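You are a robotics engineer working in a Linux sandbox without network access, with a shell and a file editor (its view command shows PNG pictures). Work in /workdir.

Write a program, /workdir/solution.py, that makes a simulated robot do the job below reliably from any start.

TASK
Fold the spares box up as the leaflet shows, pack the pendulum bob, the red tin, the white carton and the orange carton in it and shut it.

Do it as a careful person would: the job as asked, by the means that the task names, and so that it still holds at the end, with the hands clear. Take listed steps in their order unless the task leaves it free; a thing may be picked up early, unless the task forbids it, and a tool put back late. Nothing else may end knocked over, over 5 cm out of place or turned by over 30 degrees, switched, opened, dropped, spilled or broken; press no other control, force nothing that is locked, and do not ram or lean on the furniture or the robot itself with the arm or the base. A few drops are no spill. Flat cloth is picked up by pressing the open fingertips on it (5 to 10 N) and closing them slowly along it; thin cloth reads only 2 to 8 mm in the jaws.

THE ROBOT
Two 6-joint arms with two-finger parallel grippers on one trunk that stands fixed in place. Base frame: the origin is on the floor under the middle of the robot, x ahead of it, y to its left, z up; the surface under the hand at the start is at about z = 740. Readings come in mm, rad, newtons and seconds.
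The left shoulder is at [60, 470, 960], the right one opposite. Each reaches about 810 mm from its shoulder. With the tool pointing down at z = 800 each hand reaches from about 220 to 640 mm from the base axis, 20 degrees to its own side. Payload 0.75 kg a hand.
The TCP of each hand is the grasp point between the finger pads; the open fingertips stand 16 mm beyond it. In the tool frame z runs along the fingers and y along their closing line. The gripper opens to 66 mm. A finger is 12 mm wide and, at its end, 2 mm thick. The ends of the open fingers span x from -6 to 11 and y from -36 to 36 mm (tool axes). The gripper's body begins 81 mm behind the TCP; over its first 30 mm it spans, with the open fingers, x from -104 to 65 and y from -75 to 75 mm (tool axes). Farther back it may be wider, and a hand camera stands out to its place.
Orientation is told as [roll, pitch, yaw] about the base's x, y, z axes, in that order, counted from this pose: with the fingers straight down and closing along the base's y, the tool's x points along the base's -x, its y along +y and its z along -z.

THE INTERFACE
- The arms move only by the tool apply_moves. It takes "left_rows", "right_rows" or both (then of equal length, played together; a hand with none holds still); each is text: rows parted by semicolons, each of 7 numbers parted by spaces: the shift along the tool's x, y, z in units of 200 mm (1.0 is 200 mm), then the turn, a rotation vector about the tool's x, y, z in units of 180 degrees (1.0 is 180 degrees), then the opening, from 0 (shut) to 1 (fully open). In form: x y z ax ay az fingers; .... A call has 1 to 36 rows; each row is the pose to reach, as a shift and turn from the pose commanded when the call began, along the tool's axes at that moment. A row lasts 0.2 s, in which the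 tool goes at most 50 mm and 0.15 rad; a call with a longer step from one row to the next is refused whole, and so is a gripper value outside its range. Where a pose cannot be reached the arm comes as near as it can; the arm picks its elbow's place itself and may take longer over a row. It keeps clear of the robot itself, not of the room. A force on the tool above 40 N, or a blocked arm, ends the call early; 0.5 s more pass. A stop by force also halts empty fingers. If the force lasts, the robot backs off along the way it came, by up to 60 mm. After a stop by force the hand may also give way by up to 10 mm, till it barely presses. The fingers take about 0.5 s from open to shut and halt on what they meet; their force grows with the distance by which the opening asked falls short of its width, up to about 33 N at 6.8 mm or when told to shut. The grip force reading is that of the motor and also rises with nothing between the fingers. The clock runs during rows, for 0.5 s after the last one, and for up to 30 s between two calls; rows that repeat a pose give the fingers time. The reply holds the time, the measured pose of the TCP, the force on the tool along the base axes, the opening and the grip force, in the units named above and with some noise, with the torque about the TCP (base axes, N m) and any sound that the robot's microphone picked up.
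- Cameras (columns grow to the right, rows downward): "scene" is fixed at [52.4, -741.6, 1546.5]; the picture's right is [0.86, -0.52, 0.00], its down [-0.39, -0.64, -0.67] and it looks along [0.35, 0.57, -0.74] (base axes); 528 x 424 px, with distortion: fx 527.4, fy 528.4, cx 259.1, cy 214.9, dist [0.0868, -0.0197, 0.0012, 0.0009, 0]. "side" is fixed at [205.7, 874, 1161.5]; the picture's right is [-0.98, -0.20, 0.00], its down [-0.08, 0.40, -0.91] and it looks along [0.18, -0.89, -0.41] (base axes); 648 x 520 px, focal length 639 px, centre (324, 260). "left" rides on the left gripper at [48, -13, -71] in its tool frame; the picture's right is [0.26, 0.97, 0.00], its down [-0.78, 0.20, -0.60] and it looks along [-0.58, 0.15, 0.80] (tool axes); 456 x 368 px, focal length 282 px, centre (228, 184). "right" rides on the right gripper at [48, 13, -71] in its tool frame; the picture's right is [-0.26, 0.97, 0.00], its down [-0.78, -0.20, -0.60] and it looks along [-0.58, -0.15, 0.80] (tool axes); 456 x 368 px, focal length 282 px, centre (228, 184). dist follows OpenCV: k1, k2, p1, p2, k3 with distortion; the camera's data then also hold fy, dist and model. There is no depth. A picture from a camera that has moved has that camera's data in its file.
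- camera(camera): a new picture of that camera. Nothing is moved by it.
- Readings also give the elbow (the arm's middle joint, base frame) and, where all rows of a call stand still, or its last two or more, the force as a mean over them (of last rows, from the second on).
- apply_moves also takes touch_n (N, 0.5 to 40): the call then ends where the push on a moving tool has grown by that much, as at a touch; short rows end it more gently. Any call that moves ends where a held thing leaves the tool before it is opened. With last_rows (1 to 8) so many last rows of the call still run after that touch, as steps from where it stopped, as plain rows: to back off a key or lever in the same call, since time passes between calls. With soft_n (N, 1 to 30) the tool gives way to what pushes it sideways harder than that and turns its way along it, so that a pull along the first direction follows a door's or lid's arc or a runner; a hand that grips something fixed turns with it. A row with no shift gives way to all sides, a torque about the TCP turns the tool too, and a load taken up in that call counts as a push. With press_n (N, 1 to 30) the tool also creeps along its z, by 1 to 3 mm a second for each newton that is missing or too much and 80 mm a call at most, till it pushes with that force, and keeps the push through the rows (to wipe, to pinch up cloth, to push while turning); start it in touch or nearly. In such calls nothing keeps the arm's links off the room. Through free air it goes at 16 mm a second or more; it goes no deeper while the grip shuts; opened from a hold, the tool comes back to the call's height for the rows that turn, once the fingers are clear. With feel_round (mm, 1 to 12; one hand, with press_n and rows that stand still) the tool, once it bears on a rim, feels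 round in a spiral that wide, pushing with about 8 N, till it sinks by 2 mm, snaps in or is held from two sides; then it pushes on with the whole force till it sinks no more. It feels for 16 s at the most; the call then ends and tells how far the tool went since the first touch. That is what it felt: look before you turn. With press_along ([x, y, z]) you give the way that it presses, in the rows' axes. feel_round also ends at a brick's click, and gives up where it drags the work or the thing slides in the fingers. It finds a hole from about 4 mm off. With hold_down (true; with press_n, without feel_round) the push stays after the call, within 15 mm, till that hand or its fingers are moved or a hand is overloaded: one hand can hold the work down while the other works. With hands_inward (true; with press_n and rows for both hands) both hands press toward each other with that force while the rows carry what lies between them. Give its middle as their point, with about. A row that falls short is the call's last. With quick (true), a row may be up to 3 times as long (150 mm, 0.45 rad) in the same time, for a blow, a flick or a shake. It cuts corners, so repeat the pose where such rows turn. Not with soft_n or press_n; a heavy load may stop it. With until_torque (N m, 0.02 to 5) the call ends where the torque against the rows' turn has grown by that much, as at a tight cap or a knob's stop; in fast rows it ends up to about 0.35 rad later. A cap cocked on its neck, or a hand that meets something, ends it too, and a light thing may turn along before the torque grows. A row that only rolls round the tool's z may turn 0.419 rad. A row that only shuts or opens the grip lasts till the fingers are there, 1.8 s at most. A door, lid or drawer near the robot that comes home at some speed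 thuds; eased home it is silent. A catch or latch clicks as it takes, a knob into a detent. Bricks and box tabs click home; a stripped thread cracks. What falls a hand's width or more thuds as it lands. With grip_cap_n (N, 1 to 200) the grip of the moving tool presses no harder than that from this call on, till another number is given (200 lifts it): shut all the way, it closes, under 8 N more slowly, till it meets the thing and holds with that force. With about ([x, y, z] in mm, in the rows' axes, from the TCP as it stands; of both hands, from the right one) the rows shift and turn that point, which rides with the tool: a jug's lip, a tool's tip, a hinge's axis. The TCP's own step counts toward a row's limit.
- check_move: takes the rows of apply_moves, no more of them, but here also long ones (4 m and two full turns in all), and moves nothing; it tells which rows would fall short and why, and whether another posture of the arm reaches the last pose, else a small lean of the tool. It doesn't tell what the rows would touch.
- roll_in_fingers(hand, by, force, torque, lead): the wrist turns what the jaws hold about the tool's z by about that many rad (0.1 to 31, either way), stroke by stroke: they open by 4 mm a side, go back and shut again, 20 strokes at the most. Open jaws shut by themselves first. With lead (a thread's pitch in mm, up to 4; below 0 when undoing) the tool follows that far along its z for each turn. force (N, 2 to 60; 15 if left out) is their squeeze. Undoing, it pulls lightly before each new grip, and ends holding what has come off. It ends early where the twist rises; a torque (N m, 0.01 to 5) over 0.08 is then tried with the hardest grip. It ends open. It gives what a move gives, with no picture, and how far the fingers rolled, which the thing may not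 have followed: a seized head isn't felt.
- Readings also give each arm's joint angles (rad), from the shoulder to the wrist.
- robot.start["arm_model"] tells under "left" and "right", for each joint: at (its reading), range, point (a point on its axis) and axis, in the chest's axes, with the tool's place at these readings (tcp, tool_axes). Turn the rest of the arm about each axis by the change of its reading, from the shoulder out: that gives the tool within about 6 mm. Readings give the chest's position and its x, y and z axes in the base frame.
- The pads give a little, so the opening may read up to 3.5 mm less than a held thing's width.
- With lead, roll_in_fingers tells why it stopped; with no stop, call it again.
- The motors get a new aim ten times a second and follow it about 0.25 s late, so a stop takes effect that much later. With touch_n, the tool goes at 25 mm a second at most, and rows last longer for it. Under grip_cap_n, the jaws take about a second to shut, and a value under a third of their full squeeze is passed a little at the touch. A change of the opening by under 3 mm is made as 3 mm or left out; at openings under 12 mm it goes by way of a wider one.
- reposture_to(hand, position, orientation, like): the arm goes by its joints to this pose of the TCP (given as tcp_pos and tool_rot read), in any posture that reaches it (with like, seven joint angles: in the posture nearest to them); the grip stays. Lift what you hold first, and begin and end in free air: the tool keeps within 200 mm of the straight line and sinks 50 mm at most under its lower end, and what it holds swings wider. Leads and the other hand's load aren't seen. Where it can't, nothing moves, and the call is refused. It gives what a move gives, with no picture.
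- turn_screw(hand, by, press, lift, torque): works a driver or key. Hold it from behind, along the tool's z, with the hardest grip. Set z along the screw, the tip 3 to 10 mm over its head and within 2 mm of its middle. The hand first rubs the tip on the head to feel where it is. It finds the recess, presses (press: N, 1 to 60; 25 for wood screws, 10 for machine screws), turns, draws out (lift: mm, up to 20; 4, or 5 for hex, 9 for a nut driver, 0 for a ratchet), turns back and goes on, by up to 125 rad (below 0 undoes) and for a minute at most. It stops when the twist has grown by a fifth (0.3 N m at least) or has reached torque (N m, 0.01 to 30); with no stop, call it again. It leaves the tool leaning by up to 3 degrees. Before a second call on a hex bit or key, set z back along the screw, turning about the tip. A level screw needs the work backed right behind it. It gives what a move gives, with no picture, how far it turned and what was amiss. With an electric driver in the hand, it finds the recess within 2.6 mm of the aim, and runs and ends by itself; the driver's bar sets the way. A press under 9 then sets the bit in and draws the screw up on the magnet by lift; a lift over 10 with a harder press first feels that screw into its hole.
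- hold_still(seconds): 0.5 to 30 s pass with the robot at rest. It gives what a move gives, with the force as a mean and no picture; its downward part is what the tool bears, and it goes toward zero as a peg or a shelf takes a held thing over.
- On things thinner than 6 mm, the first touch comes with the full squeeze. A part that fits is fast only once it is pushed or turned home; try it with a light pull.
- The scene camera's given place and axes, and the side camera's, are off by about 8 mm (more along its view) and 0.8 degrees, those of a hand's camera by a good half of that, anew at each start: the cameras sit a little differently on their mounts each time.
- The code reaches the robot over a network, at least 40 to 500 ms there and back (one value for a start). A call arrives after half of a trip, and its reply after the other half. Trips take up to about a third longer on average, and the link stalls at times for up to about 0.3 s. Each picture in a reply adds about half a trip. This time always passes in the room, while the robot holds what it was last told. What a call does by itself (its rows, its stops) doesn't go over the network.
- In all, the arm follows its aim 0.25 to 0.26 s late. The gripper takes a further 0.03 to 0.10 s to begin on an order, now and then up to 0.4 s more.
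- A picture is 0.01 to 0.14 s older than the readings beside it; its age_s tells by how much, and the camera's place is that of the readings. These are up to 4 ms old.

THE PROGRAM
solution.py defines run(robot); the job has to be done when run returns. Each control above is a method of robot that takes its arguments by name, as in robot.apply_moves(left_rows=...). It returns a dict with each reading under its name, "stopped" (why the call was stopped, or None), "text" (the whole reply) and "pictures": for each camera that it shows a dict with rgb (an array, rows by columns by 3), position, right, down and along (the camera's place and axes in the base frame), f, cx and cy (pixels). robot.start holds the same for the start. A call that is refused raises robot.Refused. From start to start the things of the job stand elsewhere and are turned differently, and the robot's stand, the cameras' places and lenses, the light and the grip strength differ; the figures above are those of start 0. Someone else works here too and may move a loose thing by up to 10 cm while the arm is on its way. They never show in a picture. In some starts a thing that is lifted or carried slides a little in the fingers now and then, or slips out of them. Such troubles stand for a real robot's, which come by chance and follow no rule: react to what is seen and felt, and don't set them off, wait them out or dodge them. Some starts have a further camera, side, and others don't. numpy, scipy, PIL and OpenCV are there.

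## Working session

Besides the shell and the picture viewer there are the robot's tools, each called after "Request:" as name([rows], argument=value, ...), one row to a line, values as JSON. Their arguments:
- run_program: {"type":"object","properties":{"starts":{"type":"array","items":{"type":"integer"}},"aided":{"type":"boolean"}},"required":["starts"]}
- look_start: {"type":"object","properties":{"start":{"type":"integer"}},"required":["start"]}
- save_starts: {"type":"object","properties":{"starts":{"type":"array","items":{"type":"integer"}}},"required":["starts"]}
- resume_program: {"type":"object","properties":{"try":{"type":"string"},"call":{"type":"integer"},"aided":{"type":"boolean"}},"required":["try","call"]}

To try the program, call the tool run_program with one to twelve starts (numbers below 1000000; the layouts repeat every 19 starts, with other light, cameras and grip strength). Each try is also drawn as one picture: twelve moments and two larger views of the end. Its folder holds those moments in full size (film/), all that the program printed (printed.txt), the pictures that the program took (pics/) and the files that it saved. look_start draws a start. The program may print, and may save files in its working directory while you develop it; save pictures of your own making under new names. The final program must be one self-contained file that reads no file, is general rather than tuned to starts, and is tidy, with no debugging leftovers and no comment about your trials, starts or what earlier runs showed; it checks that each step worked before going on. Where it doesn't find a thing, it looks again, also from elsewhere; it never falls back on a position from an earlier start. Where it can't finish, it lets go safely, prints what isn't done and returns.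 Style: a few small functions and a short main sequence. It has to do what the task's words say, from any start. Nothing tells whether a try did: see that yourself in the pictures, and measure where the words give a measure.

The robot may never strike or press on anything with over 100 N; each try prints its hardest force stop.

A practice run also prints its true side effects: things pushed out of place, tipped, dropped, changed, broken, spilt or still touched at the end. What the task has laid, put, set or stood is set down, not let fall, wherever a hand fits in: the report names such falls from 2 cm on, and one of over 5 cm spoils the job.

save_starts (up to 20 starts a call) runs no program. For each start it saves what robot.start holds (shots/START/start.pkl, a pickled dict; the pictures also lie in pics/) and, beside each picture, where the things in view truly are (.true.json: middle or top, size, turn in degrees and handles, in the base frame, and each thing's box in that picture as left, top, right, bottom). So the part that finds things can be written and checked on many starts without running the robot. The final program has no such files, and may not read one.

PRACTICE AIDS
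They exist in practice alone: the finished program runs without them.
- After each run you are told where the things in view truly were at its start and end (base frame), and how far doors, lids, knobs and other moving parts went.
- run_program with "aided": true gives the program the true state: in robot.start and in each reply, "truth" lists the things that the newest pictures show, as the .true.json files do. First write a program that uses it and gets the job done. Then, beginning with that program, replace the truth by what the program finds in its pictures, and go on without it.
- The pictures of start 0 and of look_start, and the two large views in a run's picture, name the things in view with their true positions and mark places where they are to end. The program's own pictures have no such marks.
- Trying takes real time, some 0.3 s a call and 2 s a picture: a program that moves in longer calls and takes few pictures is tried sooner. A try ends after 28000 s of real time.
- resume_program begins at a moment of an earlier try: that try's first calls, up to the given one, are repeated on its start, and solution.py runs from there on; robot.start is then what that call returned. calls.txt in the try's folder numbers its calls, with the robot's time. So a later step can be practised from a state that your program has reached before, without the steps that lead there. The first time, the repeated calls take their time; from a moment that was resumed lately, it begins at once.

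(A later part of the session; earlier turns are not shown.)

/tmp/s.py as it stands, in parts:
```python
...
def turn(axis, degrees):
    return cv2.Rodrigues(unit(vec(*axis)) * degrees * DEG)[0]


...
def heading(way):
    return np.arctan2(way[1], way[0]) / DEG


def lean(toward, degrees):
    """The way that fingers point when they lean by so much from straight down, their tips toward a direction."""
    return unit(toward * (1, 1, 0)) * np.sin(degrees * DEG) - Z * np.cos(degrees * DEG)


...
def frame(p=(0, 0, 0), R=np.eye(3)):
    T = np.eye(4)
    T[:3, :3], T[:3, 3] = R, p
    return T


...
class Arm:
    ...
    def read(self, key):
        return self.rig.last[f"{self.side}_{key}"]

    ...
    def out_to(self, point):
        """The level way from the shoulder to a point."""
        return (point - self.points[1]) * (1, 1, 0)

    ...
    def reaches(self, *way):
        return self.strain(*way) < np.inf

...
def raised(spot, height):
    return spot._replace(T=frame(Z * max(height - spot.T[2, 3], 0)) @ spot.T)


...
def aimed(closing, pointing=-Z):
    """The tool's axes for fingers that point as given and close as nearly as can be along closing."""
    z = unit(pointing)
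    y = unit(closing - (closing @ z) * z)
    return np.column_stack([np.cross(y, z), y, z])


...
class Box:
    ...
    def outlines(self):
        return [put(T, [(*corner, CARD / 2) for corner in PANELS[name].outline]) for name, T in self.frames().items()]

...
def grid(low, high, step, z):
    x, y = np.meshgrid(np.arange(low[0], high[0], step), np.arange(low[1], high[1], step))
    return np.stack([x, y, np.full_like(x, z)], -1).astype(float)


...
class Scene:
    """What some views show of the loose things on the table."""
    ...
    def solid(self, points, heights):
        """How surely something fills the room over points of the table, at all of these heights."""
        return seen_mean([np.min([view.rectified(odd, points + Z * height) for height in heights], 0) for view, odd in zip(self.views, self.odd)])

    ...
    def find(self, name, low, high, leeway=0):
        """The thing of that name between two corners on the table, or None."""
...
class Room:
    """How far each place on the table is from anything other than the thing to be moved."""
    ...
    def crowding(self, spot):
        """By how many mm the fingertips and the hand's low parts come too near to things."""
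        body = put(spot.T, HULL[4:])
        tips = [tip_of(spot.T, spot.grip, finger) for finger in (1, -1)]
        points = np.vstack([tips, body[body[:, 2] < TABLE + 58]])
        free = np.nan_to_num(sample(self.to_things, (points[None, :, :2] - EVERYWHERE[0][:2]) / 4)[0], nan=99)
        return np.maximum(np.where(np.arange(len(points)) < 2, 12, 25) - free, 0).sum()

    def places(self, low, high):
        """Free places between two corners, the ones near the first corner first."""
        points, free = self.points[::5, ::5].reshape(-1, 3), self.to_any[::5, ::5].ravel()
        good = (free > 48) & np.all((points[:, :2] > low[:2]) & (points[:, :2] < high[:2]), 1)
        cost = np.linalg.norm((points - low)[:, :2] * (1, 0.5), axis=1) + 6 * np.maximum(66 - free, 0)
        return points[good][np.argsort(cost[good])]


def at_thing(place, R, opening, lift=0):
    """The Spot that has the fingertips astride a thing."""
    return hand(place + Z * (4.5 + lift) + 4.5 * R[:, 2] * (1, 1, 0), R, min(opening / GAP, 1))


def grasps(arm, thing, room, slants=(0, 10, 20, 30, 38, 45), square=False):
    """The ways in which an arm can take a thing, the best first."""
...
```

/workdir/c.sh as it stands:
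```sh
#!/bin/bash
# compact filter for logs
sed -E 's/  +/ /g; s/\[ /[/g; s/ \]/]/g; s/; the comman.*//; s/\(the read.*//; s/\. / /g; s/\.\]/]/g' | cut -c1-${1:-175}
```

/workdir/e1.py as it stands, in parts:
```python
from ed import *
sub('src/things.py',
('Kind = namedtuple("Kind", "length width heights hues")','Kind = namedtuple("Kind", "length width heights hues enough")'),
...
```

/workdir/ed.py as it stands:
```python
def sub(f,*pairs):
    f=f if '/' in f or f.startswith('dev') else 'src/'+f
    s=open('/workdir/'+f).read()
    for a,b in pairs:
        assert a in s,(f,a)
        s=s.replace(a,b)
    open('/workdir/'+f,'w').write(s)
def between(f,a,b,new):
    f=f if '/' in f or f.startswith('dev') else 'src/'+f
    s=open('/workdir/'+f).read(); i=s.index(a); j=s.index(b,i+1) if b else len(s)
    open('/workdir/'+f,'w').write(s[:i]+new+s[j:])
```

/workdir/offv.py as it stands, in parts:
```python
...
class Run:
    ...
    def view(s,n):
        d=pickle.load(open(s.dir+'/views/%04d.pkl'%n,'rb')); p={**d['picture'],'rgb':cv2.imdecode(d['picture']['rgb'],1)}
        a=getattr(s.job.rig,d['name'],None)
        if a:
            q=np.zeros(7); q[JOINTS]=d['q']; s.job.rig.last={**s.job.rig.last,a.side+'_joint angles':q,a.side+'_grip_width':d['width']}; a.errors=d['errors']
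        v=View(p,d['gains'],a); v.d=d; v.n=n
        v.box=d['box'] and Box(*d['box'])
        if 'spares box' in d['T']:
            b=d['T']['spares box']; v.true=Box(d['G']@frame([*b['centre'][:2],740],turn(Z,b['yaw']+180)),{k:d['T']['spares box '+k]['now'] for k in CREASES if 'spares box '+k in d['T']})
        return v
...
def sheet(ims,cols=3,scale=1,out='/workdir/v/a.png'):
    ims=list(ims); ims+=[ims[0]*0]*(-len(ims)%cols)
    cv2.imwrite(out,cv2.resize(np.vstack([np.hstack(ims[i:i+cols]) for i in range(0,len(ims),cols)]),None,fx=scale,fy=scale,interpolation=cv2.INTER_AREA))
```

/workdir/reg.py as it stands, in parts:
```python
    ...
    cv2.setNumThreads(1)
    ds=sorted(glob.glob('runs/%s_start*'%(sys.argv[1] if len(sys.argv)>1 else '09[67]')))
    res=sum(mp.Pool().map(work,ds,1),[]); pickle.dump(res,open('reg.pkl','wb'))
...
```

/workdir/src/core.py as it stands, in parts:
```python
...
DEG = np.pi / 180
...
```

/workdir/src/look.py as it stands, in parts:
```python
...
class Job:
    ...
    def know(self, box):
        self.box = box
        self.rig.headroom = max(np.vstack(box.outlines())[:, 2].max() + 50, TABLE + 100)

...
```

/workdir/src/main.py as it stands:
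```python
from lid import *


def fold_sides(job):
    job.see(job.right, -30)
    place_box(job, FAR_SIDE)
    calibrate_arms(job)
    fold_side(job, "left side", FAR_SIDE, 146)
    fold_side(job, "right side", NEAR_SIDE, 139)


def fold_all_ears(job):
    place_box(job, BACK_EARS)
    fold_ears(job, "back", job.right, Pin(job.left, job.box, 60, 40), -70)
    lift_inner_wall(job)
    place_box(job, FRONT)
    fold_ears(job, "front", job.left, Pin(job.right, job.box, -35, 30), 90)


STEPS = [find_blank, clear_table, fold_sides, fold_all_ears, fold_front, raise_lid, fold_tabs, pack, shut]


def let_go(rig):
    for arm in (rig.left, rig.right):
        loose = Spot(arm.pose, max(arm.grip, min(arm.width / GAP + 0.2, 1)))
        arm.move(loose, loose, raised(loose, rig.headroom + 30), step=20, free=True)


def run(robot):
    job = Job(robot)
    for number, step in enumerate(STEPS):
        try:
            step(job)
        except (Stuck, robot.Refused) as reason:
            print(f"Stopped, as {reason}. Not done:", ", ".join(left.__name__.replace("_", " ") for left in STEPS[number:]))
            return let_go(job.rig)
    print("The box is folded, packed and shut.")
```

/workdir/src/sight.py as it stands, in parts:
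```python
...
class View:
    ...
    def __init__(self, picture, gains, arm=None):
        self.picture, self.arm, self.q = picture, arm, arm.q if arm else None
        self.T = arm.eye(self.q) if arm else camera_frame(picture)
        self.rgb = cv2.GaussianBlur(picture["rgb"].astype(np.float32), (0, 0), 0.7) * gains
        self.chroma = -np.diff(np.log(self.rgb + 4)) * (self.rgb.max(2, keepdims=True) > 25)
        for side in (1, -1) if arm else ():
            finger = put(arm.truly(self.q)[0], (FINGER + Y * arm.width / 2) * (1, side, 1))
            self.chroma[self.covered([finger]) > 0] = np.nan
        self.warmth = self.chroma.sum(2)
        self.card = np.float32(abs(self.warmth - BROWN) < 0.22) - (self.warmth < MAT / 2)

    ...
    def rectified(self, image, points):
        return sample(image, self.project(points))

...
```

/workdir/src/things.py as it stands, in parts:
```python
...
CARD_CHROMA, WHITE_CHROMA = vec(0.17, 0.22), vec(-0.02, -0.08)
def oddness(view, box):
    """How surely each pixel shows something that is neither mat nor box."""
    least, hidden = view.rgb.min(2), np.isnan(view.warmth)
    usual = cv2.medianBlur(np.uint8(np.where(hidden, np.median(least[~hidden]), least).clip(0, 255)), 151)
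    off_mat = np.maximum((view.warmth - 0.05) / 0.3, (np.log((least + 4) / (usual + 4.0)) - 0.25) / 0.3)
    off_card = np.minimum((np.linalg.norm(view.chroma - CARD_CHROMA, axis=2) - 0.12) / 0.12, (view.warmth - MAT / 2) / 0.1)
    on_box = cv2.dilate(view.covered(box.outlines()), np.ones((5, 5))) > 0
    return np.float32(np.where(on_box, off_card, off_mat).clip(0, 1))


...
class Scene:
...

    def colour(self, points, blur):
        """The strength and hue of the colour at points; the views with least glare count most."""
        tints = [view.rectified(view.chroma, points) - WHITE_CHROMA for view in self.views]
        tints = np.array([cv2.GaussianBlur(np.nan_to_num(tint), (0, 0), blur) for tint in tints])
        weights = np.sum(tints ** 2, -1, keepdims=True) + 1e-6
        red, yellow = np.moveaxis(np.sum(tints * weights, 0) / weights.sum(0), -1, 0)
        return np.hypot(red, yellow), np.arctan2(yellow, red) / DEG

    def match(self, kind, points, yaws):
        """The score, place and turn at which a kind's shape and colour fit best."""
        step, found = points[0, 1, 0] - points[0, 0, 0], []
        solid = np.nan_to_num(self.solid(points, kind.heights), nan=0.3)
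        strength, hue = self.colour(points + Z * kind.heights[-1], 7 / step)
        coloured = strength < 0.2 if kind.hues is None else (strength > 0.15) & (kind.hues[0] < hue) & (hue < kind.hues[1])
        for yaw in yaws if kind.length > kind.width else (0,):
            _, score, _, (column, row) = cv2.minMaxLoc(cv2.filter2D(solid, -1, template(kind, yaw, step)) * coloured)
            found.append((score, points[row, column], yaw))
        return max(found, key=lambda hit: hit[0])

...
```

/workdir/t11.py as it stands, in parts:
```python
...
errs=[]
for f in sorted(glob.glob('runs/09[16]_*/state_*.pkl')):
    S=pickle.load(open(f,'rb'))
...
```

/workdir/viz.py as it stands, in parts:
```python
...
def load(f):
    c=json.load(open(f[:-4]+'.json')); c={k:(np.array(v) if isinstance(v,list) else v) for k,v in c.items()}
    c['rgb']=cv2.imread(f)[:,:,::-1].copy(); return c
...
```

```bash
cd /workdir && cat ed.py && cp -r src old/v2_097 && python3 - <<'E'
from ed import *
between('src/things.py','    def colour(self','    def match(self','''    def colour(self, points, blur):
        """The strength and hue of the things' colour round points; what glares counts least."""
        sums = 0
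        for view, odd in zip(self.views, self.odd):
            tint = view.chroma - WHITE_CHROMA
            weight = odd ** 2 * (np.sum(tint ** 2, 2) + 0.02) * np.where(view.glare, 0.15, 1)
            sums += np.nan_to_num(view.rectified(np.float32(np.dstack([tint, odd * 0 + 1]) * weight[..., None]), points))
        red, yellow, weight = np.moveaxis(cv2.GaussianBlur(sums, (0, 0), blur), -1, 0)
        return np.hypot(red, yellow) / (weight + 1e-9), np.arctan2(yellow, red) / DEG

''')
sub('src/things.py',('7 / step)','13 / step)'),('np.where(on_box, off_card, off_mat)','np.where(on_box, off_card, off_mat + view.glare)'))
sub('src/sight.py',('        self.chroma = -np','        self.glare = picture["rgb"].max(2) > 247\n        self.chroma = -np'))
E
grep -n "glare" src/*.py | cut -c1-150; OMP_NUM_THREADS=1 python3 reg.py '09[67]' 12 | ./c.sh
```

```text
def sub(f,*pairs):
    f=f if '/' in f or f.startswith('dev') else 'src/'+f
    s=open('/workdir/'+f).read()
    for a,b in pairs:
        assert a in s,(f,a)
        s=s.replace(a,b)
    open('/workdir/'+f,'w').write(s)
def between(f,a,b,new):
    f=f if '/' in f or f.startswith('dev') else 'src/'+f
    s=open('/workdir/'+f).read(); i=s.index(a); j=s.index(b,i+1) if b else len(s)
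    open('/workdir/'+f,'w').write(s[:i]+new+s[j:])
src/sight.py:97:        self.glare = picture["rgb"].max(2) > 247
src/things.py:21:    return np.float32(np.where(on_box, off_card, off_mat + view.glare).clip(0, 1))
src/things.py:52:        """The strength and hue of the things' colour round points; what glares counts least."""
src/things.py:56:            weight = odd ** 2 * (np.sum(tint ** 2, 2) + 0.02) * np.where(view.glare, 0.15, 1)
survey pendulum bob 69 score [33 78 82 91] err [3 5 316] yaw [3 6 64]
survey red tin 80 score [61 67 82 90] err [3 5 9] yaw [0 0 0]
survey orange carton 52 score [62 68 74 90] err [2 7 13] yaw [1 1 90]
survey white carton 61 score [58 64 76 86] err [3 6 6] yaw [1 2 3]
close pendulum bob 17 score [80 81 85 91] err [2 4 6] yaw [3 5 7]
close red tin 22 score [70 81 84 89] err [3 4 5] yaw [0 0 0]
close orange carton 20 score [61 71 81 92] err [2 5 7] yaw [0 1 1]
close white carton 9 score [76 82 89 92] err [2 4 5] yaw [1 1 1]
packed pendulum bob 18 score [74 75 77 82] err [2 2 3] yaw [3 4 5]
packed red tin 7 score [77 80 82 84] err [3 4 5] yaw [0 0 0]
packed orange carton 35 score [38 46 49 58] err [2 4 6] yaw [1 2 3]
packed white carton 26 score [65 74 86 89] err [3 5 5] yaw [1 1 1]
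absent pendulum bob 17 score [0 -0 0 0]
absent red tin 28 score [0 0 1 8]
absent white carton 9 score [0 2 2 6]
5 bad
097_start20 54 survey pendulum bob 0.72 [-2 1] -49 [266 123]
097_start30 150 survey orange carton 0.62 [-9 10] -90 [437 491]
097_start30 654 survey orange carton 0.62 [5 -10] -90 [431 492]
097_start31 126 survey pendulum bob 0.58 [2 0] 64 [513 426]
097_start37 54 survey pendulum bob 0.33 [164 270] 19 [238 58]
```

```bash
cd /workdir && cat > t16.py <<'E'
from offv import *
for d in sorted(glob.glob('runs/%s_start*'%sys.argv[1])):
    for f in sorted(glob.glob(d+'/state_*.pkl')):
        S=pickle.load(open(f,'rb'))
        if S['step']==8:
            T=S['T']; b=T['spares box']; B=frame([*b['centre'][:2],740],turn(Z,b['yaw']+180))
            print(d[5:],*['%s %s %.0f t%s |'%(k[:3],put(inv(B),T[k]['centre']).round(),(T[k]['yaw']-b['yaw'])%360-180,T[k].get('tilt')) for k in CELLS])
print({k:T[k]['size'] for k in CELLS})
E
python3 t16.py '09[67]' | ./c.sh 200; for s in 19:096 35:097 22:097 20:097; do echo "## $s"; sed -n '/pack done/,$p' runs/${s#*:}_start${s%:*}/log.txt | ./c.sh 160; done
```

```text
096_start19 ora [-32 -44 13] -90 t0 | whi [40 -35 12] -88 t0 | pen [-35 33 12] -1 t0 | red [31 38 12] -115 t0 |
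096_start24 ora [-31 -48 13] 91 t0 | whi [43 -29 12] 89 t0 | pen [-33 34 12] -3 t0 | red [30 40 12] 92 t0 |
097_start20 ora [-33 -41 13] -90 t0 | whi [42 -36 12] -90 t0 | pen [-37 31 12] 49 t0 | red [37 36 12] 78 t0 |
097_start21 ora [-32 -42 13] -90 t0 | whi [44 -34 12] 90 t0 | pen [-33 19 18] -174 t15 | red [35 39 12] -19 t0 |
097_start22 ora [-32 -43 13] 90 t0 | whi [42 -33 12] -89 t0 | pen [-31 35 12] 0 t0 | red [33 36 12] -110 t0 |
097_start30 ora [-35 -46 13] 89 t0 | whi [42 -30 12] 90 t0 | pen [-32 21 12] -178 t0 | red [34 36 12] -65 t0 |
097_start35 ora [-31 -43 13] 90 t0 | whi [44 -32 12] 92 t0 | pen [-35 32 12] -1 t0 | red [35 37 12] -95 t0 |
{'orange carton': [60.0, 45.0, 20.0], 'white carton': [75.0, 30.0, 19.0], 'pendulum bob': [55.0, 66.0, 18.0], 'red tin': [52.0, 52.0, 19.0]}
## 19:096
== pack done at call 658, 1698 s, real 1130 s cpu 62
663 see [-0.8 -0.8 -0.1] n549 m0.0% box 367 45 1 | RB=79(-3) LB=80 B=20 LID=10 LW=88 RW=88(+3) FL=76
667 steady [3.9 88.2 44] [1.6 78.2 53.2] [-5 6 12] g 12.2 3.9 box 367 43 1 | RB=79 LB=80 B~20 LID~10 LW~88 RW~88 FL~76
671 push (40, 20, 132) [8.6 -197 139.9] [-13.2 -197 140.2] [0 -2 -8] g 20.2 0.1 box 367 43 1 | RB~79 LB~80 B~20 LID=38 LW=88 RW=88 FL=76
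673 push (52, 30, 115) [7.3 -140.6 147.5] [-14.5 -140.6 147.7] [1 -1 -7] g 20.2 0.0 box 367 43 1 | RB~79 LB~80 B~20 LID=22 LW=88 RW=88 FL=76
675 push (55, 38, 70) [8 -118.8 109] [-13.8 -118.8 109.1] [-7 -6 4] g 20.2 0.1 box 367 43 1 | RB~79 LB~80 B=65 LID=22 LW=88 RW=88 FL=76
677 push (58, 36, 10) [7.6 -118.4 51.8] [-14.2 -118.5 52] [-4 -6 6] g 20.2 0.0 box 367 43 1 | RB=87 LB=87 B=63 LID=18 LW~88 RW=88 FL~76
679 push (75, 28, 3) [5.8 -105.3 49.9] [-16 -105.5 50.1] [-6 -9 5] g 20.2 0.1 box 367 43 1 | RB=89 LB=89 B=78 LID=18 LW~88 RW=88 FL~76
681 push (90, 25, 3) [4.7 -94.4 46.6] [-16.7 -94.5 47] [0 -4 -6] g 19.8 0.1 box 367 43 1 | RB=90 LB=90 B=90 LID=17 LW~88 RW=88 FL~76
683 push (90, 35, 25) [11.4 -86.9 62.5] [-10 -86.6 62.8] [2 -4 -7] g 19.8 0.0 box 367 43 1 | RB=90 LB=90 B=90 LID=27 LW~88 RW=88 FL~76
685 push (90, 48, 45) [10.7 -66.6 73.8] [-11.1 -66.3 74.2] [-4 -10 2] g 20.2 0.0 box 367 43 1 | RB=90 LB=90 B=90 LID=47 LW~88 RW~88 FL=76
687 push (90, 58, 55) [9 -51.3 76.1] [-12.8 -51.2 76.5] [-7 -10 4] g 20.2 0.1 box 367 43 1 | RB=90 LB=90 B=90 LID=58 LW~88 RW~88 FL=76
689 push (90, 58, 75) [7.8 -33.4 85.4] [-14 -33.3 85.7] [-7 -11 3] g 20.2 0.0 box 367 43 1 | RB~90 LB~90 B=90 LID=59 LW=87 RW=88 FL=76
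691 push (90, 60, 95) [6.9 -13.3 92.4] [-14.9 -13.3 92.6] [-8 -11 2] g 20.2 0.0 box 367 43 1 | RB~90 LB~90 B=90 LID=62 LW=87 RW=88 FL=76
693 push (90, 62, 92) [7 -12.2 91.4] [-14.8 -12.3 91.5] [-1 -1 5] g 20.2 0.5 box 367 43 1 | RB~90 LB~90 B=90 LID=63 LW=87 RW=88 FL=76
!! 694 STOP row 4 (left hand): the held thing left the tool
698 tuck [0.9 68.3 89.8] [1 67 90.8] [-5 8 4] g 0.0 24.3 box 364 48 2 | RB~90 LB~90 B=90 LID=66 LW=87 RW=88 FL=119
700 tucked [-2.5 73.7 55] [-2.5 72.4 55.9] [1 2 5] g 0.0 24.3 box 365 48 2 | RB~90 LB~90 B=87 LID=83 LW=88 RW=88 FL=114
703 pressed [8.7 4 51.7] [-13.1 3.9 51.7] [-5 -8 6] g 20.2 0.3 box 365 48 2 | RB=90 LB~90 B=88 LID=95 LW=88 RW=88 FL=85
710 see [-1.1 -0.7 -0.4] n480 m0.1% box 365 48 2 | RB=89(-7) LB=89(-7) B=88 LID=94 LW=88 RW=88(+3) FL~85(-8)
== shut done at call 711, 1797 s, real 1226 s cpu 64
ALL DONE
## 35:097
== pack done at call 698, 1752 s, real 1185 s cpu 74
703 see [-1.5 -0.5 0.4] n473 m0.0% box 371 45 -1 | RB=79 LB=80 B=19 LID=13 LW=88 RW=86 FL=76
707 steady [4.3 88 46.9] [2.2 78.4 55.6] [-6 7 16] g 11.5 2.8 box 372 43 -1 | RB=79 LB=80 B~19 LID~13 LW~88 RW~86 FL~76
711 push (40, 20, 132) [8.6 -194.8 142.9] [-12.8 -194.8 143.2] [0 -1 -8] g 19.8 0.0 box 372 43 -1 | RB~79 LB~80 B~19 LID=42 LW=88 RW=86 FL=76
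713 push (52, 30, 115) [9.1 -136.8 151.7] [-12.3 -136.8 151.9] [-5 -4 0] g 19.8 0.0 box 372 43 -1 | RB~79 LB~80 B~19 LID=28 LW=88 RW=86 FL=76
715 push (55, 38, 70) [9.2 -117.6 109.7] [-12.2 -117.6 109.8] [-5 -6 4] g 19.8 0.1 box 372 43 -1 | RB~79 LB~80 B=62 LID=28 LW=88 RW=86 FL=76
717 push (58, 36, 10) [8.8 -116.2 52.9] [-12.6 -116.1 53.1] [-6 -7 6] g 19.8 0.1 box 372 43 -1 | RB=88 LB=88 B=65 LID=24 LW~88 RW=86 FL~76
719 push (75, 28, 3) [6.4 -101.4 52.6] [-15 -101.6 52.7] [-6 -9 5] g 19.8 0.1 box 372 43 -1 | RB=89 LB=89 B=80 LID=24 LW~88 RW=86 FL~76
721 push (90, 25, 3) [6 -92.8 48.9] [-14.7 -92.9 49.3] [-3 -9 -2] g 19.2 0.0 box 372 43 -1 | RB=90 LB=90 B=91 LID=24 LW~88 RW=86 FL~76
723 push (90, 35, 25) [12.2 -89.7 55.5] [-8.9 -89.5 55.9] [0 -10 -9] g 19.5 0.0 box 375 45 0 t2 | RB=90 LB=90 B=91 LID=25 LW~88 RW=86 FL~76
725 push (90, 48, 45) [21.9 -81.8 64.3] [0.3 -81.3 64.7] [-6 -22 2] g 20.0 1.5 box 383 49 1 t5 | RB=100 LB=101 B=91 LID=30 LW~88 RW=86 FL~76
727 push (90, 58, 55) [32.4 -74.5 70.4] [10.8 -73.9 70.6] [-11 -29 8] g 20.0 1.1 box 391 55 3 t7 | RB=107 LB=108 B=91 LID=34 LW~88 RW=86 FL~76
729 push (90, 58, 75) [42.7 -67.1 77.9] [21.1 -66.2 78] [-9 -33 7] g 20.0 1.2 box 399 59 5 t9 | RB=108 LB=108 B=91 LID=38 LW~88 RW~86 FL=76
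!! 730 STOP row 3 (right hand): the force on the tool passed its limit (array([403., -27., 826]), array([8., 6., -1]), [0.457, 0.684, 2.079])
731 push (90, 60, 95) [47.5 -67.9 76.4] [26.4 -67 76.5] [7 6 -1] g 19.5 0.0 box 403 62 6 t8 | RB=90 LB=90 B=90 LID=23 LW~88 RW=86 FL~76
733 push (90, 62, 92) [10.5 -9.9 100.4] [-10.6 -9.8 100.5] [-4 -9 2] g 19.5 0.0 box 397 66 2 | RB=90 LB~90 B=90 LID=51 LW~88 RW=87 FL=76
!! 734 STOP row 6 (left hand): the held thing left the tool
738 tuck [-0.6 66.8 87.3] [-0.6 65.5 88.2] [-7 8 4] g 0.0 22.4 box 378 58 0 | RB~90 LB~90 B=90 LID=60 LW=88 RW=87 FL=126
740 tucked [-1.3 76.3 52.6] [-1.3 75 53.5] [0 4 4] g 0.0 22.5 box 380 58 0 | RB~90 LB~90 B=86 LID=80 LW=88 RW=87 FL=117
743 pressed [8.4 4.8 52.7] [-12.7 4.6 52.7] [-1 -2 6] g 19.5 0.1 box 380 58 0 | RB=90 LB=90 B=88 LID=95 LW=88 RW=88 FL=85
750 see [-1.7 -1.3 0.1] n560 m0.1% box 380 58 0 | RB=90(-8) LB=90(-7) B=88 LID=95(-4) LW=88 RW=88 FL~85(-7)
== shut done at call 751, 1848 s, real 1258 s cpu 76
ALL DONE
## 22:097
== pack done at call 741, 1708 s, real 1178 s cpu 81
746 see [-0 -0.1 -0] n480 m0.0% box 366 45 1 | RB=79 LB=80 B=19 LID=13 LW=87 RW=87 FL=76
750 steady [4.8 88.2 45.3] [2.5 78.3 54.4] [-4 6 14] g 12.1 3.6 box 368 42 0 | RB=79 LB=80 B~19 LID~13 LW~87 RW~87 FL~76
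754 push (40, 20, 132) [9.7 -195.5 140.9] [-11.9 -195.5 141.1] [1 -1 -8] g 20.0 0.0 box 368 42 0 | RB~79 LB~80 B~19 LID=42 LW=87 RW=87 FL=76
756 push (52, 30, 115) [8.4 -137.7 148.2] [-13.2 -137.9 148.4] [-1 -2 -4] g 20.0 0.1 box 368 42 0 | RB~79 LB~80 B~19 LID=30 LW=87 RW=87 FL=76
758 push (55, 38, 70) [8.8 -117.3 108.4] [-12.8 -117.5 108.6] [-6 -6 6] g 20.0 0.0 box 368 41 0 | RB~79 LB~80 B=62 LID=30 LW=87 RW=87 FL=76
760 push (58, 36, 10) [10 -116.9 51.7] [-11.6 -117 51.8] [-5 -7 5] g 20.0 0.1 box 368 41 0 | RB=88 LB=88 B=65 LID=25 LW~87 RW=87 FL~76
762 push (75, 28, 3) [8.4 -103.4 50.9] [-13.2 -103.5 51] [-6 -8 5] g 20.0 0.1 box 368 41 0 | RB=89 LB=89 B=81 LID=25 LW~87 RW=87 FL~76
764 push (90, 25, 3) [7.5 -94.2 49.1] [-13.5 -94.2 49.3] [-4 -11 0] g 19.4 0.1 box 368 42 0 | RB=90 LB=90 B=91 LID=24 LW~87 RW=87 FL~76
766 push (90, 35, 25) [13 -93.4 51.8] [-8.4 -93.1 52.3] [0 -12 -8] g 19.8 0.0 box 372 43 2 t1 | RB=91 LB=91 B=91 LID=26 LW~87 RW=87 FL~76
768 push (90, 48, 45) [25.5 -86.9 60.7] [3.4 -86.4 61.1] [-6 -24 0] g 20.5 1.5 box 380 46 4 t3 | RB=98 LB=100 B=91 LID=32 LW~87 RW=87 FL~76
770 push (90, 58, 55) [38.4 -81.6 66.4] [16.6 -80.7 66.6] [-11 -32 5] g 20.2 0.4 box 389 50 6 t5 | RB=107 LB=107 B=91 LID=36 LW~87 RW=87 FL~76
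772 push (90, 58, 75) [8.9 -30 86.3] [-12.7 -30.2 86.5] [-8 -11 2] g 20.0 0.1 box 386 52 6 | RB=92 LB~107 B=91 LID=57 LW~87 RW=87 FL=76
774 push (90, 60, 95) [8.5 -11.2 93.1] [-13.1 -11.3 93.3] [-8 -12 1] g 20.0 0.0 box 386 52 6 | RB~92 LB~107 B=90 LID=60 LW~87 RW=87 FL=76
776 push (90, 62, 92) [8.3 -10.7 90.8] [-13.1 -10.8 90.9] [0 -2 5] g 19.8 0.0 box 386 52 6 | RB~92 LB~107 B=90 LID=62 LW~87 RW=87 FL=76
780 tuck [1.3 68.7 88.3] [1.3 67.4 89.2] [-7 9 4] g 0.0 26.0 box 390 56 5 | RB=90 LB~107 B=90 LID=66 LW~87 RW=87 FL=124
782 tucked [-0.3 76.7 51.8] [-0.3 75.4 52.7] [0 4 4] g 0.0 25.9 box 390 56 5 | RB=89 LB~107 B~90 LID=83 LW~87 RW=88 FL=113
785 pressed [8.5 3.8 52.7] [-13.1 3.7 52.8] [-3 -6 12] g 20.0 0.4 box 390 56 5 | RB=94 LB~107 B=91 LID=92 LW~88 RW=88 FL=89
792 see [-0.4 -1.6 -0.5] n604 m0.1% box 390 56 5 | RB=89(-8) LB=89(-5) B=87 LID=91 LW=88 RW=88 FL=88(-12)
== shut done at call 793, 1790 s, real 1239 s cpu 83
ALL DONE
## 20:097
== pack done at call 758, 1825 s, real 1227 s cpu 81
763 see [-1.3 -0.8 -0.1] n464 m0.0% box 366 44 0 | RB=79 LB=78(-3) B=17 LID=14(-3) LW=87 RW=87(+3) FL=77
767 steady [2.3 89.5 43.4] [-0 78.9 53] [-7 7 12] g 12.9 4.1 box 366 44 0 | RB=79 LB=78 B~17 LID~14 LW~87 RW~87 FL~77
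771 push (40, 20, 132) [10.5 -196.7 139.6] [-11.3 -196.6 140] [1 0 -9] g 20.2 0.1 box 367 43 0 | RB~79 LB~78 B~17 LID=43 LW=87 RW=87 FL=77
773 push (52, 30, 115) [10.8 -139.9 148.9] [-11 -139.9 149] [-1 -3 -6] g 20.2 0.1 box 367 43 0 | RB~79 LB~78 B~17 LID=62 LW=87 RW=87 FL=77
775 push (55, 38, 70) [11.2 -118.5 108] [-10.6 -118.5 108.2] [-7 -7 2] g 20.2 0.2 box 367 43 0 | RB~79 LB~78 B=49 LID=47 LW=87 RW=87 FL=77
777 push (58, 36, 10) [12.5 -118.9 52.4] [-9.3 -118.8 52.5] [-6 -7 5] g 20.2 0.2 box 367 43 0 | RB=87 LB=87 B=56 LID=40 LW~87 RW=87 FL~77
779 push (75, 28, 3) [9.2 -105 50.3] [-12.6 -105 50.5] [-5 -7 4] g 20.2 0.1 box 367 43 0 | RB=88 LB=88 B=73 LID=39 LW~87 RW=87 FL~77
781 push (90, 25, 3) [10.2 -92.4 50.6] [-11.8 -92.3 50.8] [1 -4 -3] g 20.4 0.5 box 367 43 0 | RB=90 LB=90 B=89 LID=38 LW~87 RW=87 FL~77
783 push (90, 35, 25) [8.2 -80.7 62.1] [-13.6 -80.5 62.4] [0 -1 -7] g 20.2 0.1 box 367 43 0 | RB=90 LB=90 B=90 LID=40 LW~87 RW=87 FL~77
785 push (90, 48, 45) [7.3 -61.5 74.3] [-14.5 -61.4 74.7] [-5 -7 2] g 20.2 0.1 box 367 43 0 | RB=90 LB=90 B=90 LID=50 LW~87 RW~87 FL=77
787 push (90, 58, 55) [9.2 -48.6 75] [-12.6 -48.6 75.4] [-7 -11 3] g 20.2 0.1 box 367 43 0 | RB=90 LB=90 B=90 LID=60 LW~87 RW~87 FL=77
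789 push (90, 58, 75) [10.6 -32 84.7] [-11.2 -31.8 84.9] [-8 -10 3] g 20.2 0.2 box 367 43 0 | RB~90 LB~90 B=90 LID=59 LW=87 RW=87 FL=77
791 push (90, 60, 95) [10.8 -13.1 91.8] [-11 -13 92.1] [-8 -12 2] g 20.2 0.1 box 367 43 0 | RB~90 LB~90 B=90 LID=62 LW=87 RW=87 FL=77
793 push (90, 62, 92) [10.6 -11.5 90.3] [-11.4 -11.5 90.4] [2 2 5] g 20.4 0.7 box 367 43 0 | RB~90 LB~90 B=90 LID=64 LW=87 RW=87 FL=77
797 tuck [0.5 67.2 90.1] [0.5 65.9 91] [-9 9 6] g 0.0 19.7 box 367 42 0 | RB~90 LB~90 B=86 LID=77 LW=87 RW=87 FL=90
799 tucked [-0.7 72.2 56.1] [-0.7 70.9 57.1] [1 2 6] g 0.0 19.2 box 368 42 0 | RB~90 LB~90 B=88 LID=90 LW~87 RW=88 FL=90
802 pressed [8.6 2.3 50.7] [-13.2 2.1 50.9] [-6 -7 11] g 20.2 0.0 box 368 42 0 | RB~89 LB~90 B=90 LID=92 LW=88 RW=88 FL=88
809 see [-1.2 1.7 -0.1] n495 m0.0% box 368 42 0 | RB=89(-11) LB=89(-10) B=87(-5) LID=92 LW=88 RW=88 FL~88(-9)
== shut done at call 810, 1913 s, real 1293 s cpu 83
ALL DONE
```

```bash
cd /workdir && cat > t17.py <<'E'
from offv import *
for r,a,b in (('097_start31',114,126),('097_start33',90,102)):
    R=Run(r); job=R.job; vs=R.between(a,b); job.know(vs[0].box)
    sc=Scene(vs,job.box); th=sc.find('orange carton',*EVERYWHERE); print(th,job.box.T[:2,3],heading(job.box.T[:3,0]))
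    room=Room(sc,job.box,th)
    for arm in job.left,job.right:
        print(arm.side,np.linalg.norm(arm.out_to(th.place)).round(),heading(arm.out_to(th.place)).round())
        for g in list(grasps(arm,th,room))[:3]: print(' ',g.width,round(g.cost),np.arccos(-g.R[2,2])/DEG,heading(g.R[:,2]))
arm=job.right
print('reach: rows lean, cols off-radial heading')
for sl in (20,30,38,45,52,60):
    o=[]
    for off in (0,10,20,30,45,60):
        best=0
        for r in range(600,760,4):
            p=arm.points[1]*(1,1,0)+turn(Z,40)@X*r+Z*TABLE; d=turn(Z,40-off)@X
            Rm=max((aimed(f*np.cross(Z,d),lean(d,sl)) for f in (1,-1)),key=lambda m:m[2,0])
            if arm.reaches(*[at_thing(p,Rm,66,l) for l in (0,70)]): best=r
        o.append(best)
    print(sl,o)
E
python3 t17.py; grep -n "" runs/097_start33/log.txt | sed -n '5,9p' | ./c.sh
```

```text
Thing(name='orange carton', place=array([590., -14., 740.]), yaw=165) [ 492.3 -252.6] -9.259545559826265
left 718.0 -42.0
right 699.0 41.0
Thing(name='orange carton', place=array([579., -34., 740.]), yaw=-2) [ 358.9 -130.9] -9.662306352438769
left 723.0 -44.0
right 678.0 40.0
  45 96 29.99999999999999 26.000000000000007
  45 112 37.99999999999999 12.0
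  45 129 29.99999999999999 26.000000000000007
reach: rows lean, cols off-radial heading
20 [0, 664, 660, 652, 640, 624]
30 [0, 692, 684, 676, 656, 632]
38 [0, 708, 700, 688, 664, 632]
45 [0, 720, 712, 696, 668, 632]
52 [0, 0, 716, 700, 668, 624]
60 [0, 624, 716, 696, 660, 612]
5:83 aside red tin left [437 157] -> [310 450] lean 0 w52 cost 0
6:102 find red tin [318 453] 0.69 [4.4 3.3] dyaw -47
7:120 find red tin [317 454] 0.62 [3.4 4.3] dyaw -47
8:138 find red tin [318 455] 0.57 [4.4 5.3] dyaw -47
9:156 find red tin [316 454] 0.69 [2.4 4.3] dyaw -47
```

```bash
cd /workdir && cat runs/096_start28/log.txt | ./c.sh 140 | head -20; cat runs/096_start28/printed.txt | head; cat > t18.py <<'E'
from offv import *
for d in sorted(glob.glob('runs/09[167]_start*')):
    R=Run(d[5:]); last={}; L=open(d+'/log.txt').read()
    acts=[(int(n),k) for n,k in re.findall(r'(?m)^(\d+) (?:aside|pack) (\w+ \w+)',L)]
    for n in R.ns:
        T=pickle.load(open(d+'/views/%04d.pkl'%n,'rb'))['T']
        for k in KINDS:
            if k in T:
                p=vec(*T[k]['centre'][:2])
                if k in last and np.linalg.norm(p-last[k][0])>8:
                    mine=[m for m,kk in acts if kk==k and last[k][1]-3<=m<=n]
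                    tgt=re.findall(r'(?m)^%d (?:aside|pack) .*-> *\[ *(-?\d+)\. +(-?\d+)'%mine[-1],L) if mine else None
                    if not mine or np.linalg.norm(vec(*tgt[0])-p)>20: print(d[5:],n,k,last[k][0].round(),p.round(),mine,tgt)
                if k not in last or np.linalg.norm(p-last[k][0])>8: last[k]=(p,n)
E
python3 t18.py | ./c.sh
```

```text
40 cal 16 24.7 G [-1 -0.2 0] 0.6
74 cal 16 4.8 G [-2.5 -2.4 0] 0.4
== calibrate_arms done at call 74, 141 s, real 116 s cpu 25
87 find pendulum bob [613 -44] 0.62 [2.9 -1.7] dyaw -4
87 find red tin [394 -59] 0.76 [4.3 -2.1] dyaw 34
87 find orange carton [502 52] 0.73 [4.1 -1.8] dyaw 0
87 find white carton [310 265] 0.80 [6.6 1.6] dyaw -1
92 find orange carton [501 55] 0.89 [3.1 1.2] dyaw -1
92 aside orange carton left [501 55] -> [390 310] lean 10 w45 cost 39
111 find pendulum bob [613 -43] 0.65 [2.9 -0.7] dyaw 1
111 find red tin [394 -59] 0.77 [4.3 -2.1] dyaw 34
111 find orange carton [393 314] 0.62 [6.9 3] dyaw -1
111 find white carton [309 265] 0.77 [5.6 1.6] dyaw -1
116 aside red tin left [391 -56] -> [410 430] lean 20 w52 cost 20
135 find pendulum bob [614 -43] 0.66 [3.9 -0.7] dyaw 1
135 find red tin [418 427] 0.80 [12.7 5.8] dyaw -17
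135 find orange carton [393 314] 0.63 [6.9 3] dyaw -1
135 find white carton [309 265] 0.79 [5.6 1.6] dyaw -1
139 aside pendulum bob right [612 -44] -> [510 50] lean 45 w55 cost 97
156 find pendulum bob [710 -40] 0.59 [4.9 -1.4] dyaw 11Traceback (most recent call last):
  File "/workdir/t18.py", line 6, in <module>
    T=pickle.load(open(d+'/views/%04d.pkl'%n,'rb'))['T']
                  ~~~~^^^^^^^^^^^^^^^^^^^^^^^^^^^^
FileNotFoundError: [Errno 2] No such file or directory: 'runs/091_start1/views/0103.pkl'
```

```bash
cd /workdir && sed -i "s/09\[167\]/09[67]/" t18.py && python3 t18.py | ./c.sh; sed -n '136,146p' runs/096_start28/calls.txt | cut -c1-260; python3 - <<'E'
import json,glob,collections
import numpy as np
for s in range(19):
    f=glob.glob(f'/workdir/shots/{s}/pics/*scene*.true.json') or glob.glob(f'/workdir/shots/{s}/*scene*.true.json')
    if not f: print(s,'none'); continue
    T={}
    for g in glob.glob(f[0].rsplit('/',1)[0]+'/*.true.json'):
        d=json.load(open(g)); d=d if isinstance(d,list) else d.get('things',d)
        for t in d: T[t['name']]=t
    print(s,*['%s %d,%d %d|'%(k[:2],*T[k]['centre'][:2],min(np.hypot(T[k]['centre'][0]-60,T[k]['centre'][1]-y) for y in (470,-470))) for k in ('pendulum bob','red tin','orange carton','white carton') if k in T])
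E
```

```text
096_start25 87 pendulum bob [443 155] [485 83] [82] [('310', '370')]
096_start28 145 pendulum bob [610 -37] [705 -34] [139] [('510', '50')]
097_start20 698 pendulum bob [311 345] [249 374] [693] [('333', '70')]
097_start22 139 orange carton [457 89] [481 207] [131] [('410', '430')]
097_start22 790 pendulum bob [334 79] [355 89] [] None
097_start22 790 red tin [398 82] [419 96] [] None
097_start22 790 orange carton [334 1] [356 20] [] None
097_start22 790 white carton [409 13] [434 30] [] None
097_start35 748 pendulum bob [336 77] [345 91] [] None
097_start35 748 red tin [407 81] [416 97] [] None
097_start35 748 orange carton [336 2] [348 25] [] None
097_start35 748 white carton [413 13] [424 33] [] None
097_start37 94 orange carton [515 66] [466 14] [89] [('330', '390')]
136 302.2 s apply_moves
137 302.4 s camera
138 305.8 s apply_moves
139 305.9 s camera
140 311.3 s apply_moves
141 314.6 s apply_moves
142 316.7 s apply_moves
143 322.0 s apply_moves
144 325.8 s apply_moves
145 325.9 s camera
146 329.9 s apply_moves
0 pe 257,120 401| re 537,-63 627| or 395,53 534| wh 275,397 227|
1 pe 260,118 404| re 515,25 636| or 442,173 483| wh 407,439 348|
2 pe 309,168 391| re 414,107 507| or 664,173 673| wh 368,372 323|
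3 pe 472,149 522| re 422,54 551| or 637,106 682| wh 388,319 361|
4 pe 412,52 546| re 299,163 389| or 610,190 617| wh 269,313 261|
5 pe 571,120 619| re 412,6 582| or 501,24 627| wh 256,392 210|
6 pe 443,155 495| re 434,32 575| or 530,36 639| wh 341,229 370|
7 pe 244,44 464| re 601,103 653| or 409,41 553| wh 240,268 270|
8 pe 384,22 552| re 521,104 588| or 542,-63 630| wh 464,318 431|
9 pe 610,-37 699| re 394,-55 532| or 503,55 607| wh 310,267 322|
10 pe 571,-166 594| re 492,-25 620| or 323,72 477| wh 353,233 376|
11 pe 333,78 477| re 331,164 408| or 532,-14 656| wh 322,282 322|
12 pe 566,93 631| re 328,61 488| or 589,-19 695| wh 455,196 480|
13 pe 353,120 456| re 379,40 535| or 609,70 679| wh 325,394 275|
14 pe 343,99 466| re 439,160 489| or 583,-30 683| wh 322,244 346|
15 pe 328,55 494| re 497,5 638| or 600,106 651| wh 328,278 329|
16 pe 548,117 602| re 449,138 511| or 352,101 470| wh 246,304 249|
17 pe 635,-130 668| re 258,-2 508| or 521,52 622| wh 299,211 352|
18 pe 233,64 441| re 616,45 699| or 515,66 608| wh 247,325 236|
```

```bash
cd /workdir && cat > t17.py <<'E'
from offv import *
import time
for r,a,b in (('097_start31',114,126),('097_start33',90,102)):
    R=Run(r); job=R.job; vs=R.between(a,b); job.know(vs[0].box)
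    sc=Scene(vs,job.box); th=sc.find('orange carton',*EVERYWHERE)
    if '33' in r: print(Scene(R.between(103,107),job.box).find(th.name,th.place-130,th.place+130))
    room=Room(sc,job.box,th); P=room.places(*MIDDLE); print(len(P),P[:4,:2].tolist())
    for arm in job.left,job.right:
        t=time.process_time(); gs=list(grasps(arm,th,room)); print(arm.side,len(gs),'%.1f s'%(time.process_time()-t))
        for g in gs[:3]:
            ok=[]
            for place in P:
                yaw = heading(arm.out_to(place) @ turn(Z, heading(arm.out_to(th.place))))
                down = at_thing(place, turn(Z, yaw) @ g.R, g.width + 9)
                ok.append((room.crowding(down)==0,arm.reaches(down, raised(down, TABLE + 100))))
            print(' ',g.width,round(g.cost),round(np.arccos(-g.R[2,2])/DEG),round(heading(g.R[:,2])),(g.thing.place-th.place).round(),np.sum(ok,0),np.all(ok,1).sum())
E
python3 t17.py
```

```text
52 [[330.0, 70.0], [330.0, 50.0], [330.0, 90.0], [350.0, 30.0]]
left 0 2.0 s
right 0 1.9 s
Thing(name='orange carton', place=array([579., -35., 740.]), yaw=-2)
39 [[310.0, 130.0], [370.0, 150.0], [390.0, 130.0], [330.0, 130.0]]
left 0 1.7 s
right 8 1.4 s
  45 96 30 26 [0. 0. 0.] [ 3 10] 0
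  45 112 38 12 [0. 0. 0.] [ 0 10] 0
  45 129 30 26 [0. 0. 0.] [4 9] 0
```

```bash
cd /workdir && cat > t19.py <<'E'
from offv import *
ims=[]
for r,a,b in (('097_start31',114,126),('097_start33',90,102),('097_start37',42,54)):
    R=Run(r); job=R.job; vs=R.between(a,b); job.know(vs[0].box)
    sc=Scene(vs,job.box); P=grid(*EVERYWHERE,2,TABLE); s=sc.solid(P,(12,))
    im=np.dstack([np.nan_to_num(s,nan=0.5),np.nan_to_num(s,nan=0),np.nan_to_num(s,nan=0)])*255
    im=np.uint8(im)
    for o in job.box.outlines(): cv2.polylines(im,[np.int32((o-EVERYWHERE[0])[:,:2]/2)],True,(0,200,0))
    ims.append(np.ascontiguousarray(im.transpose(1,0,2)[::-1,::-1]))
sheet(ims,3)
E
python3 t19.py
```

```text
(no output)
```

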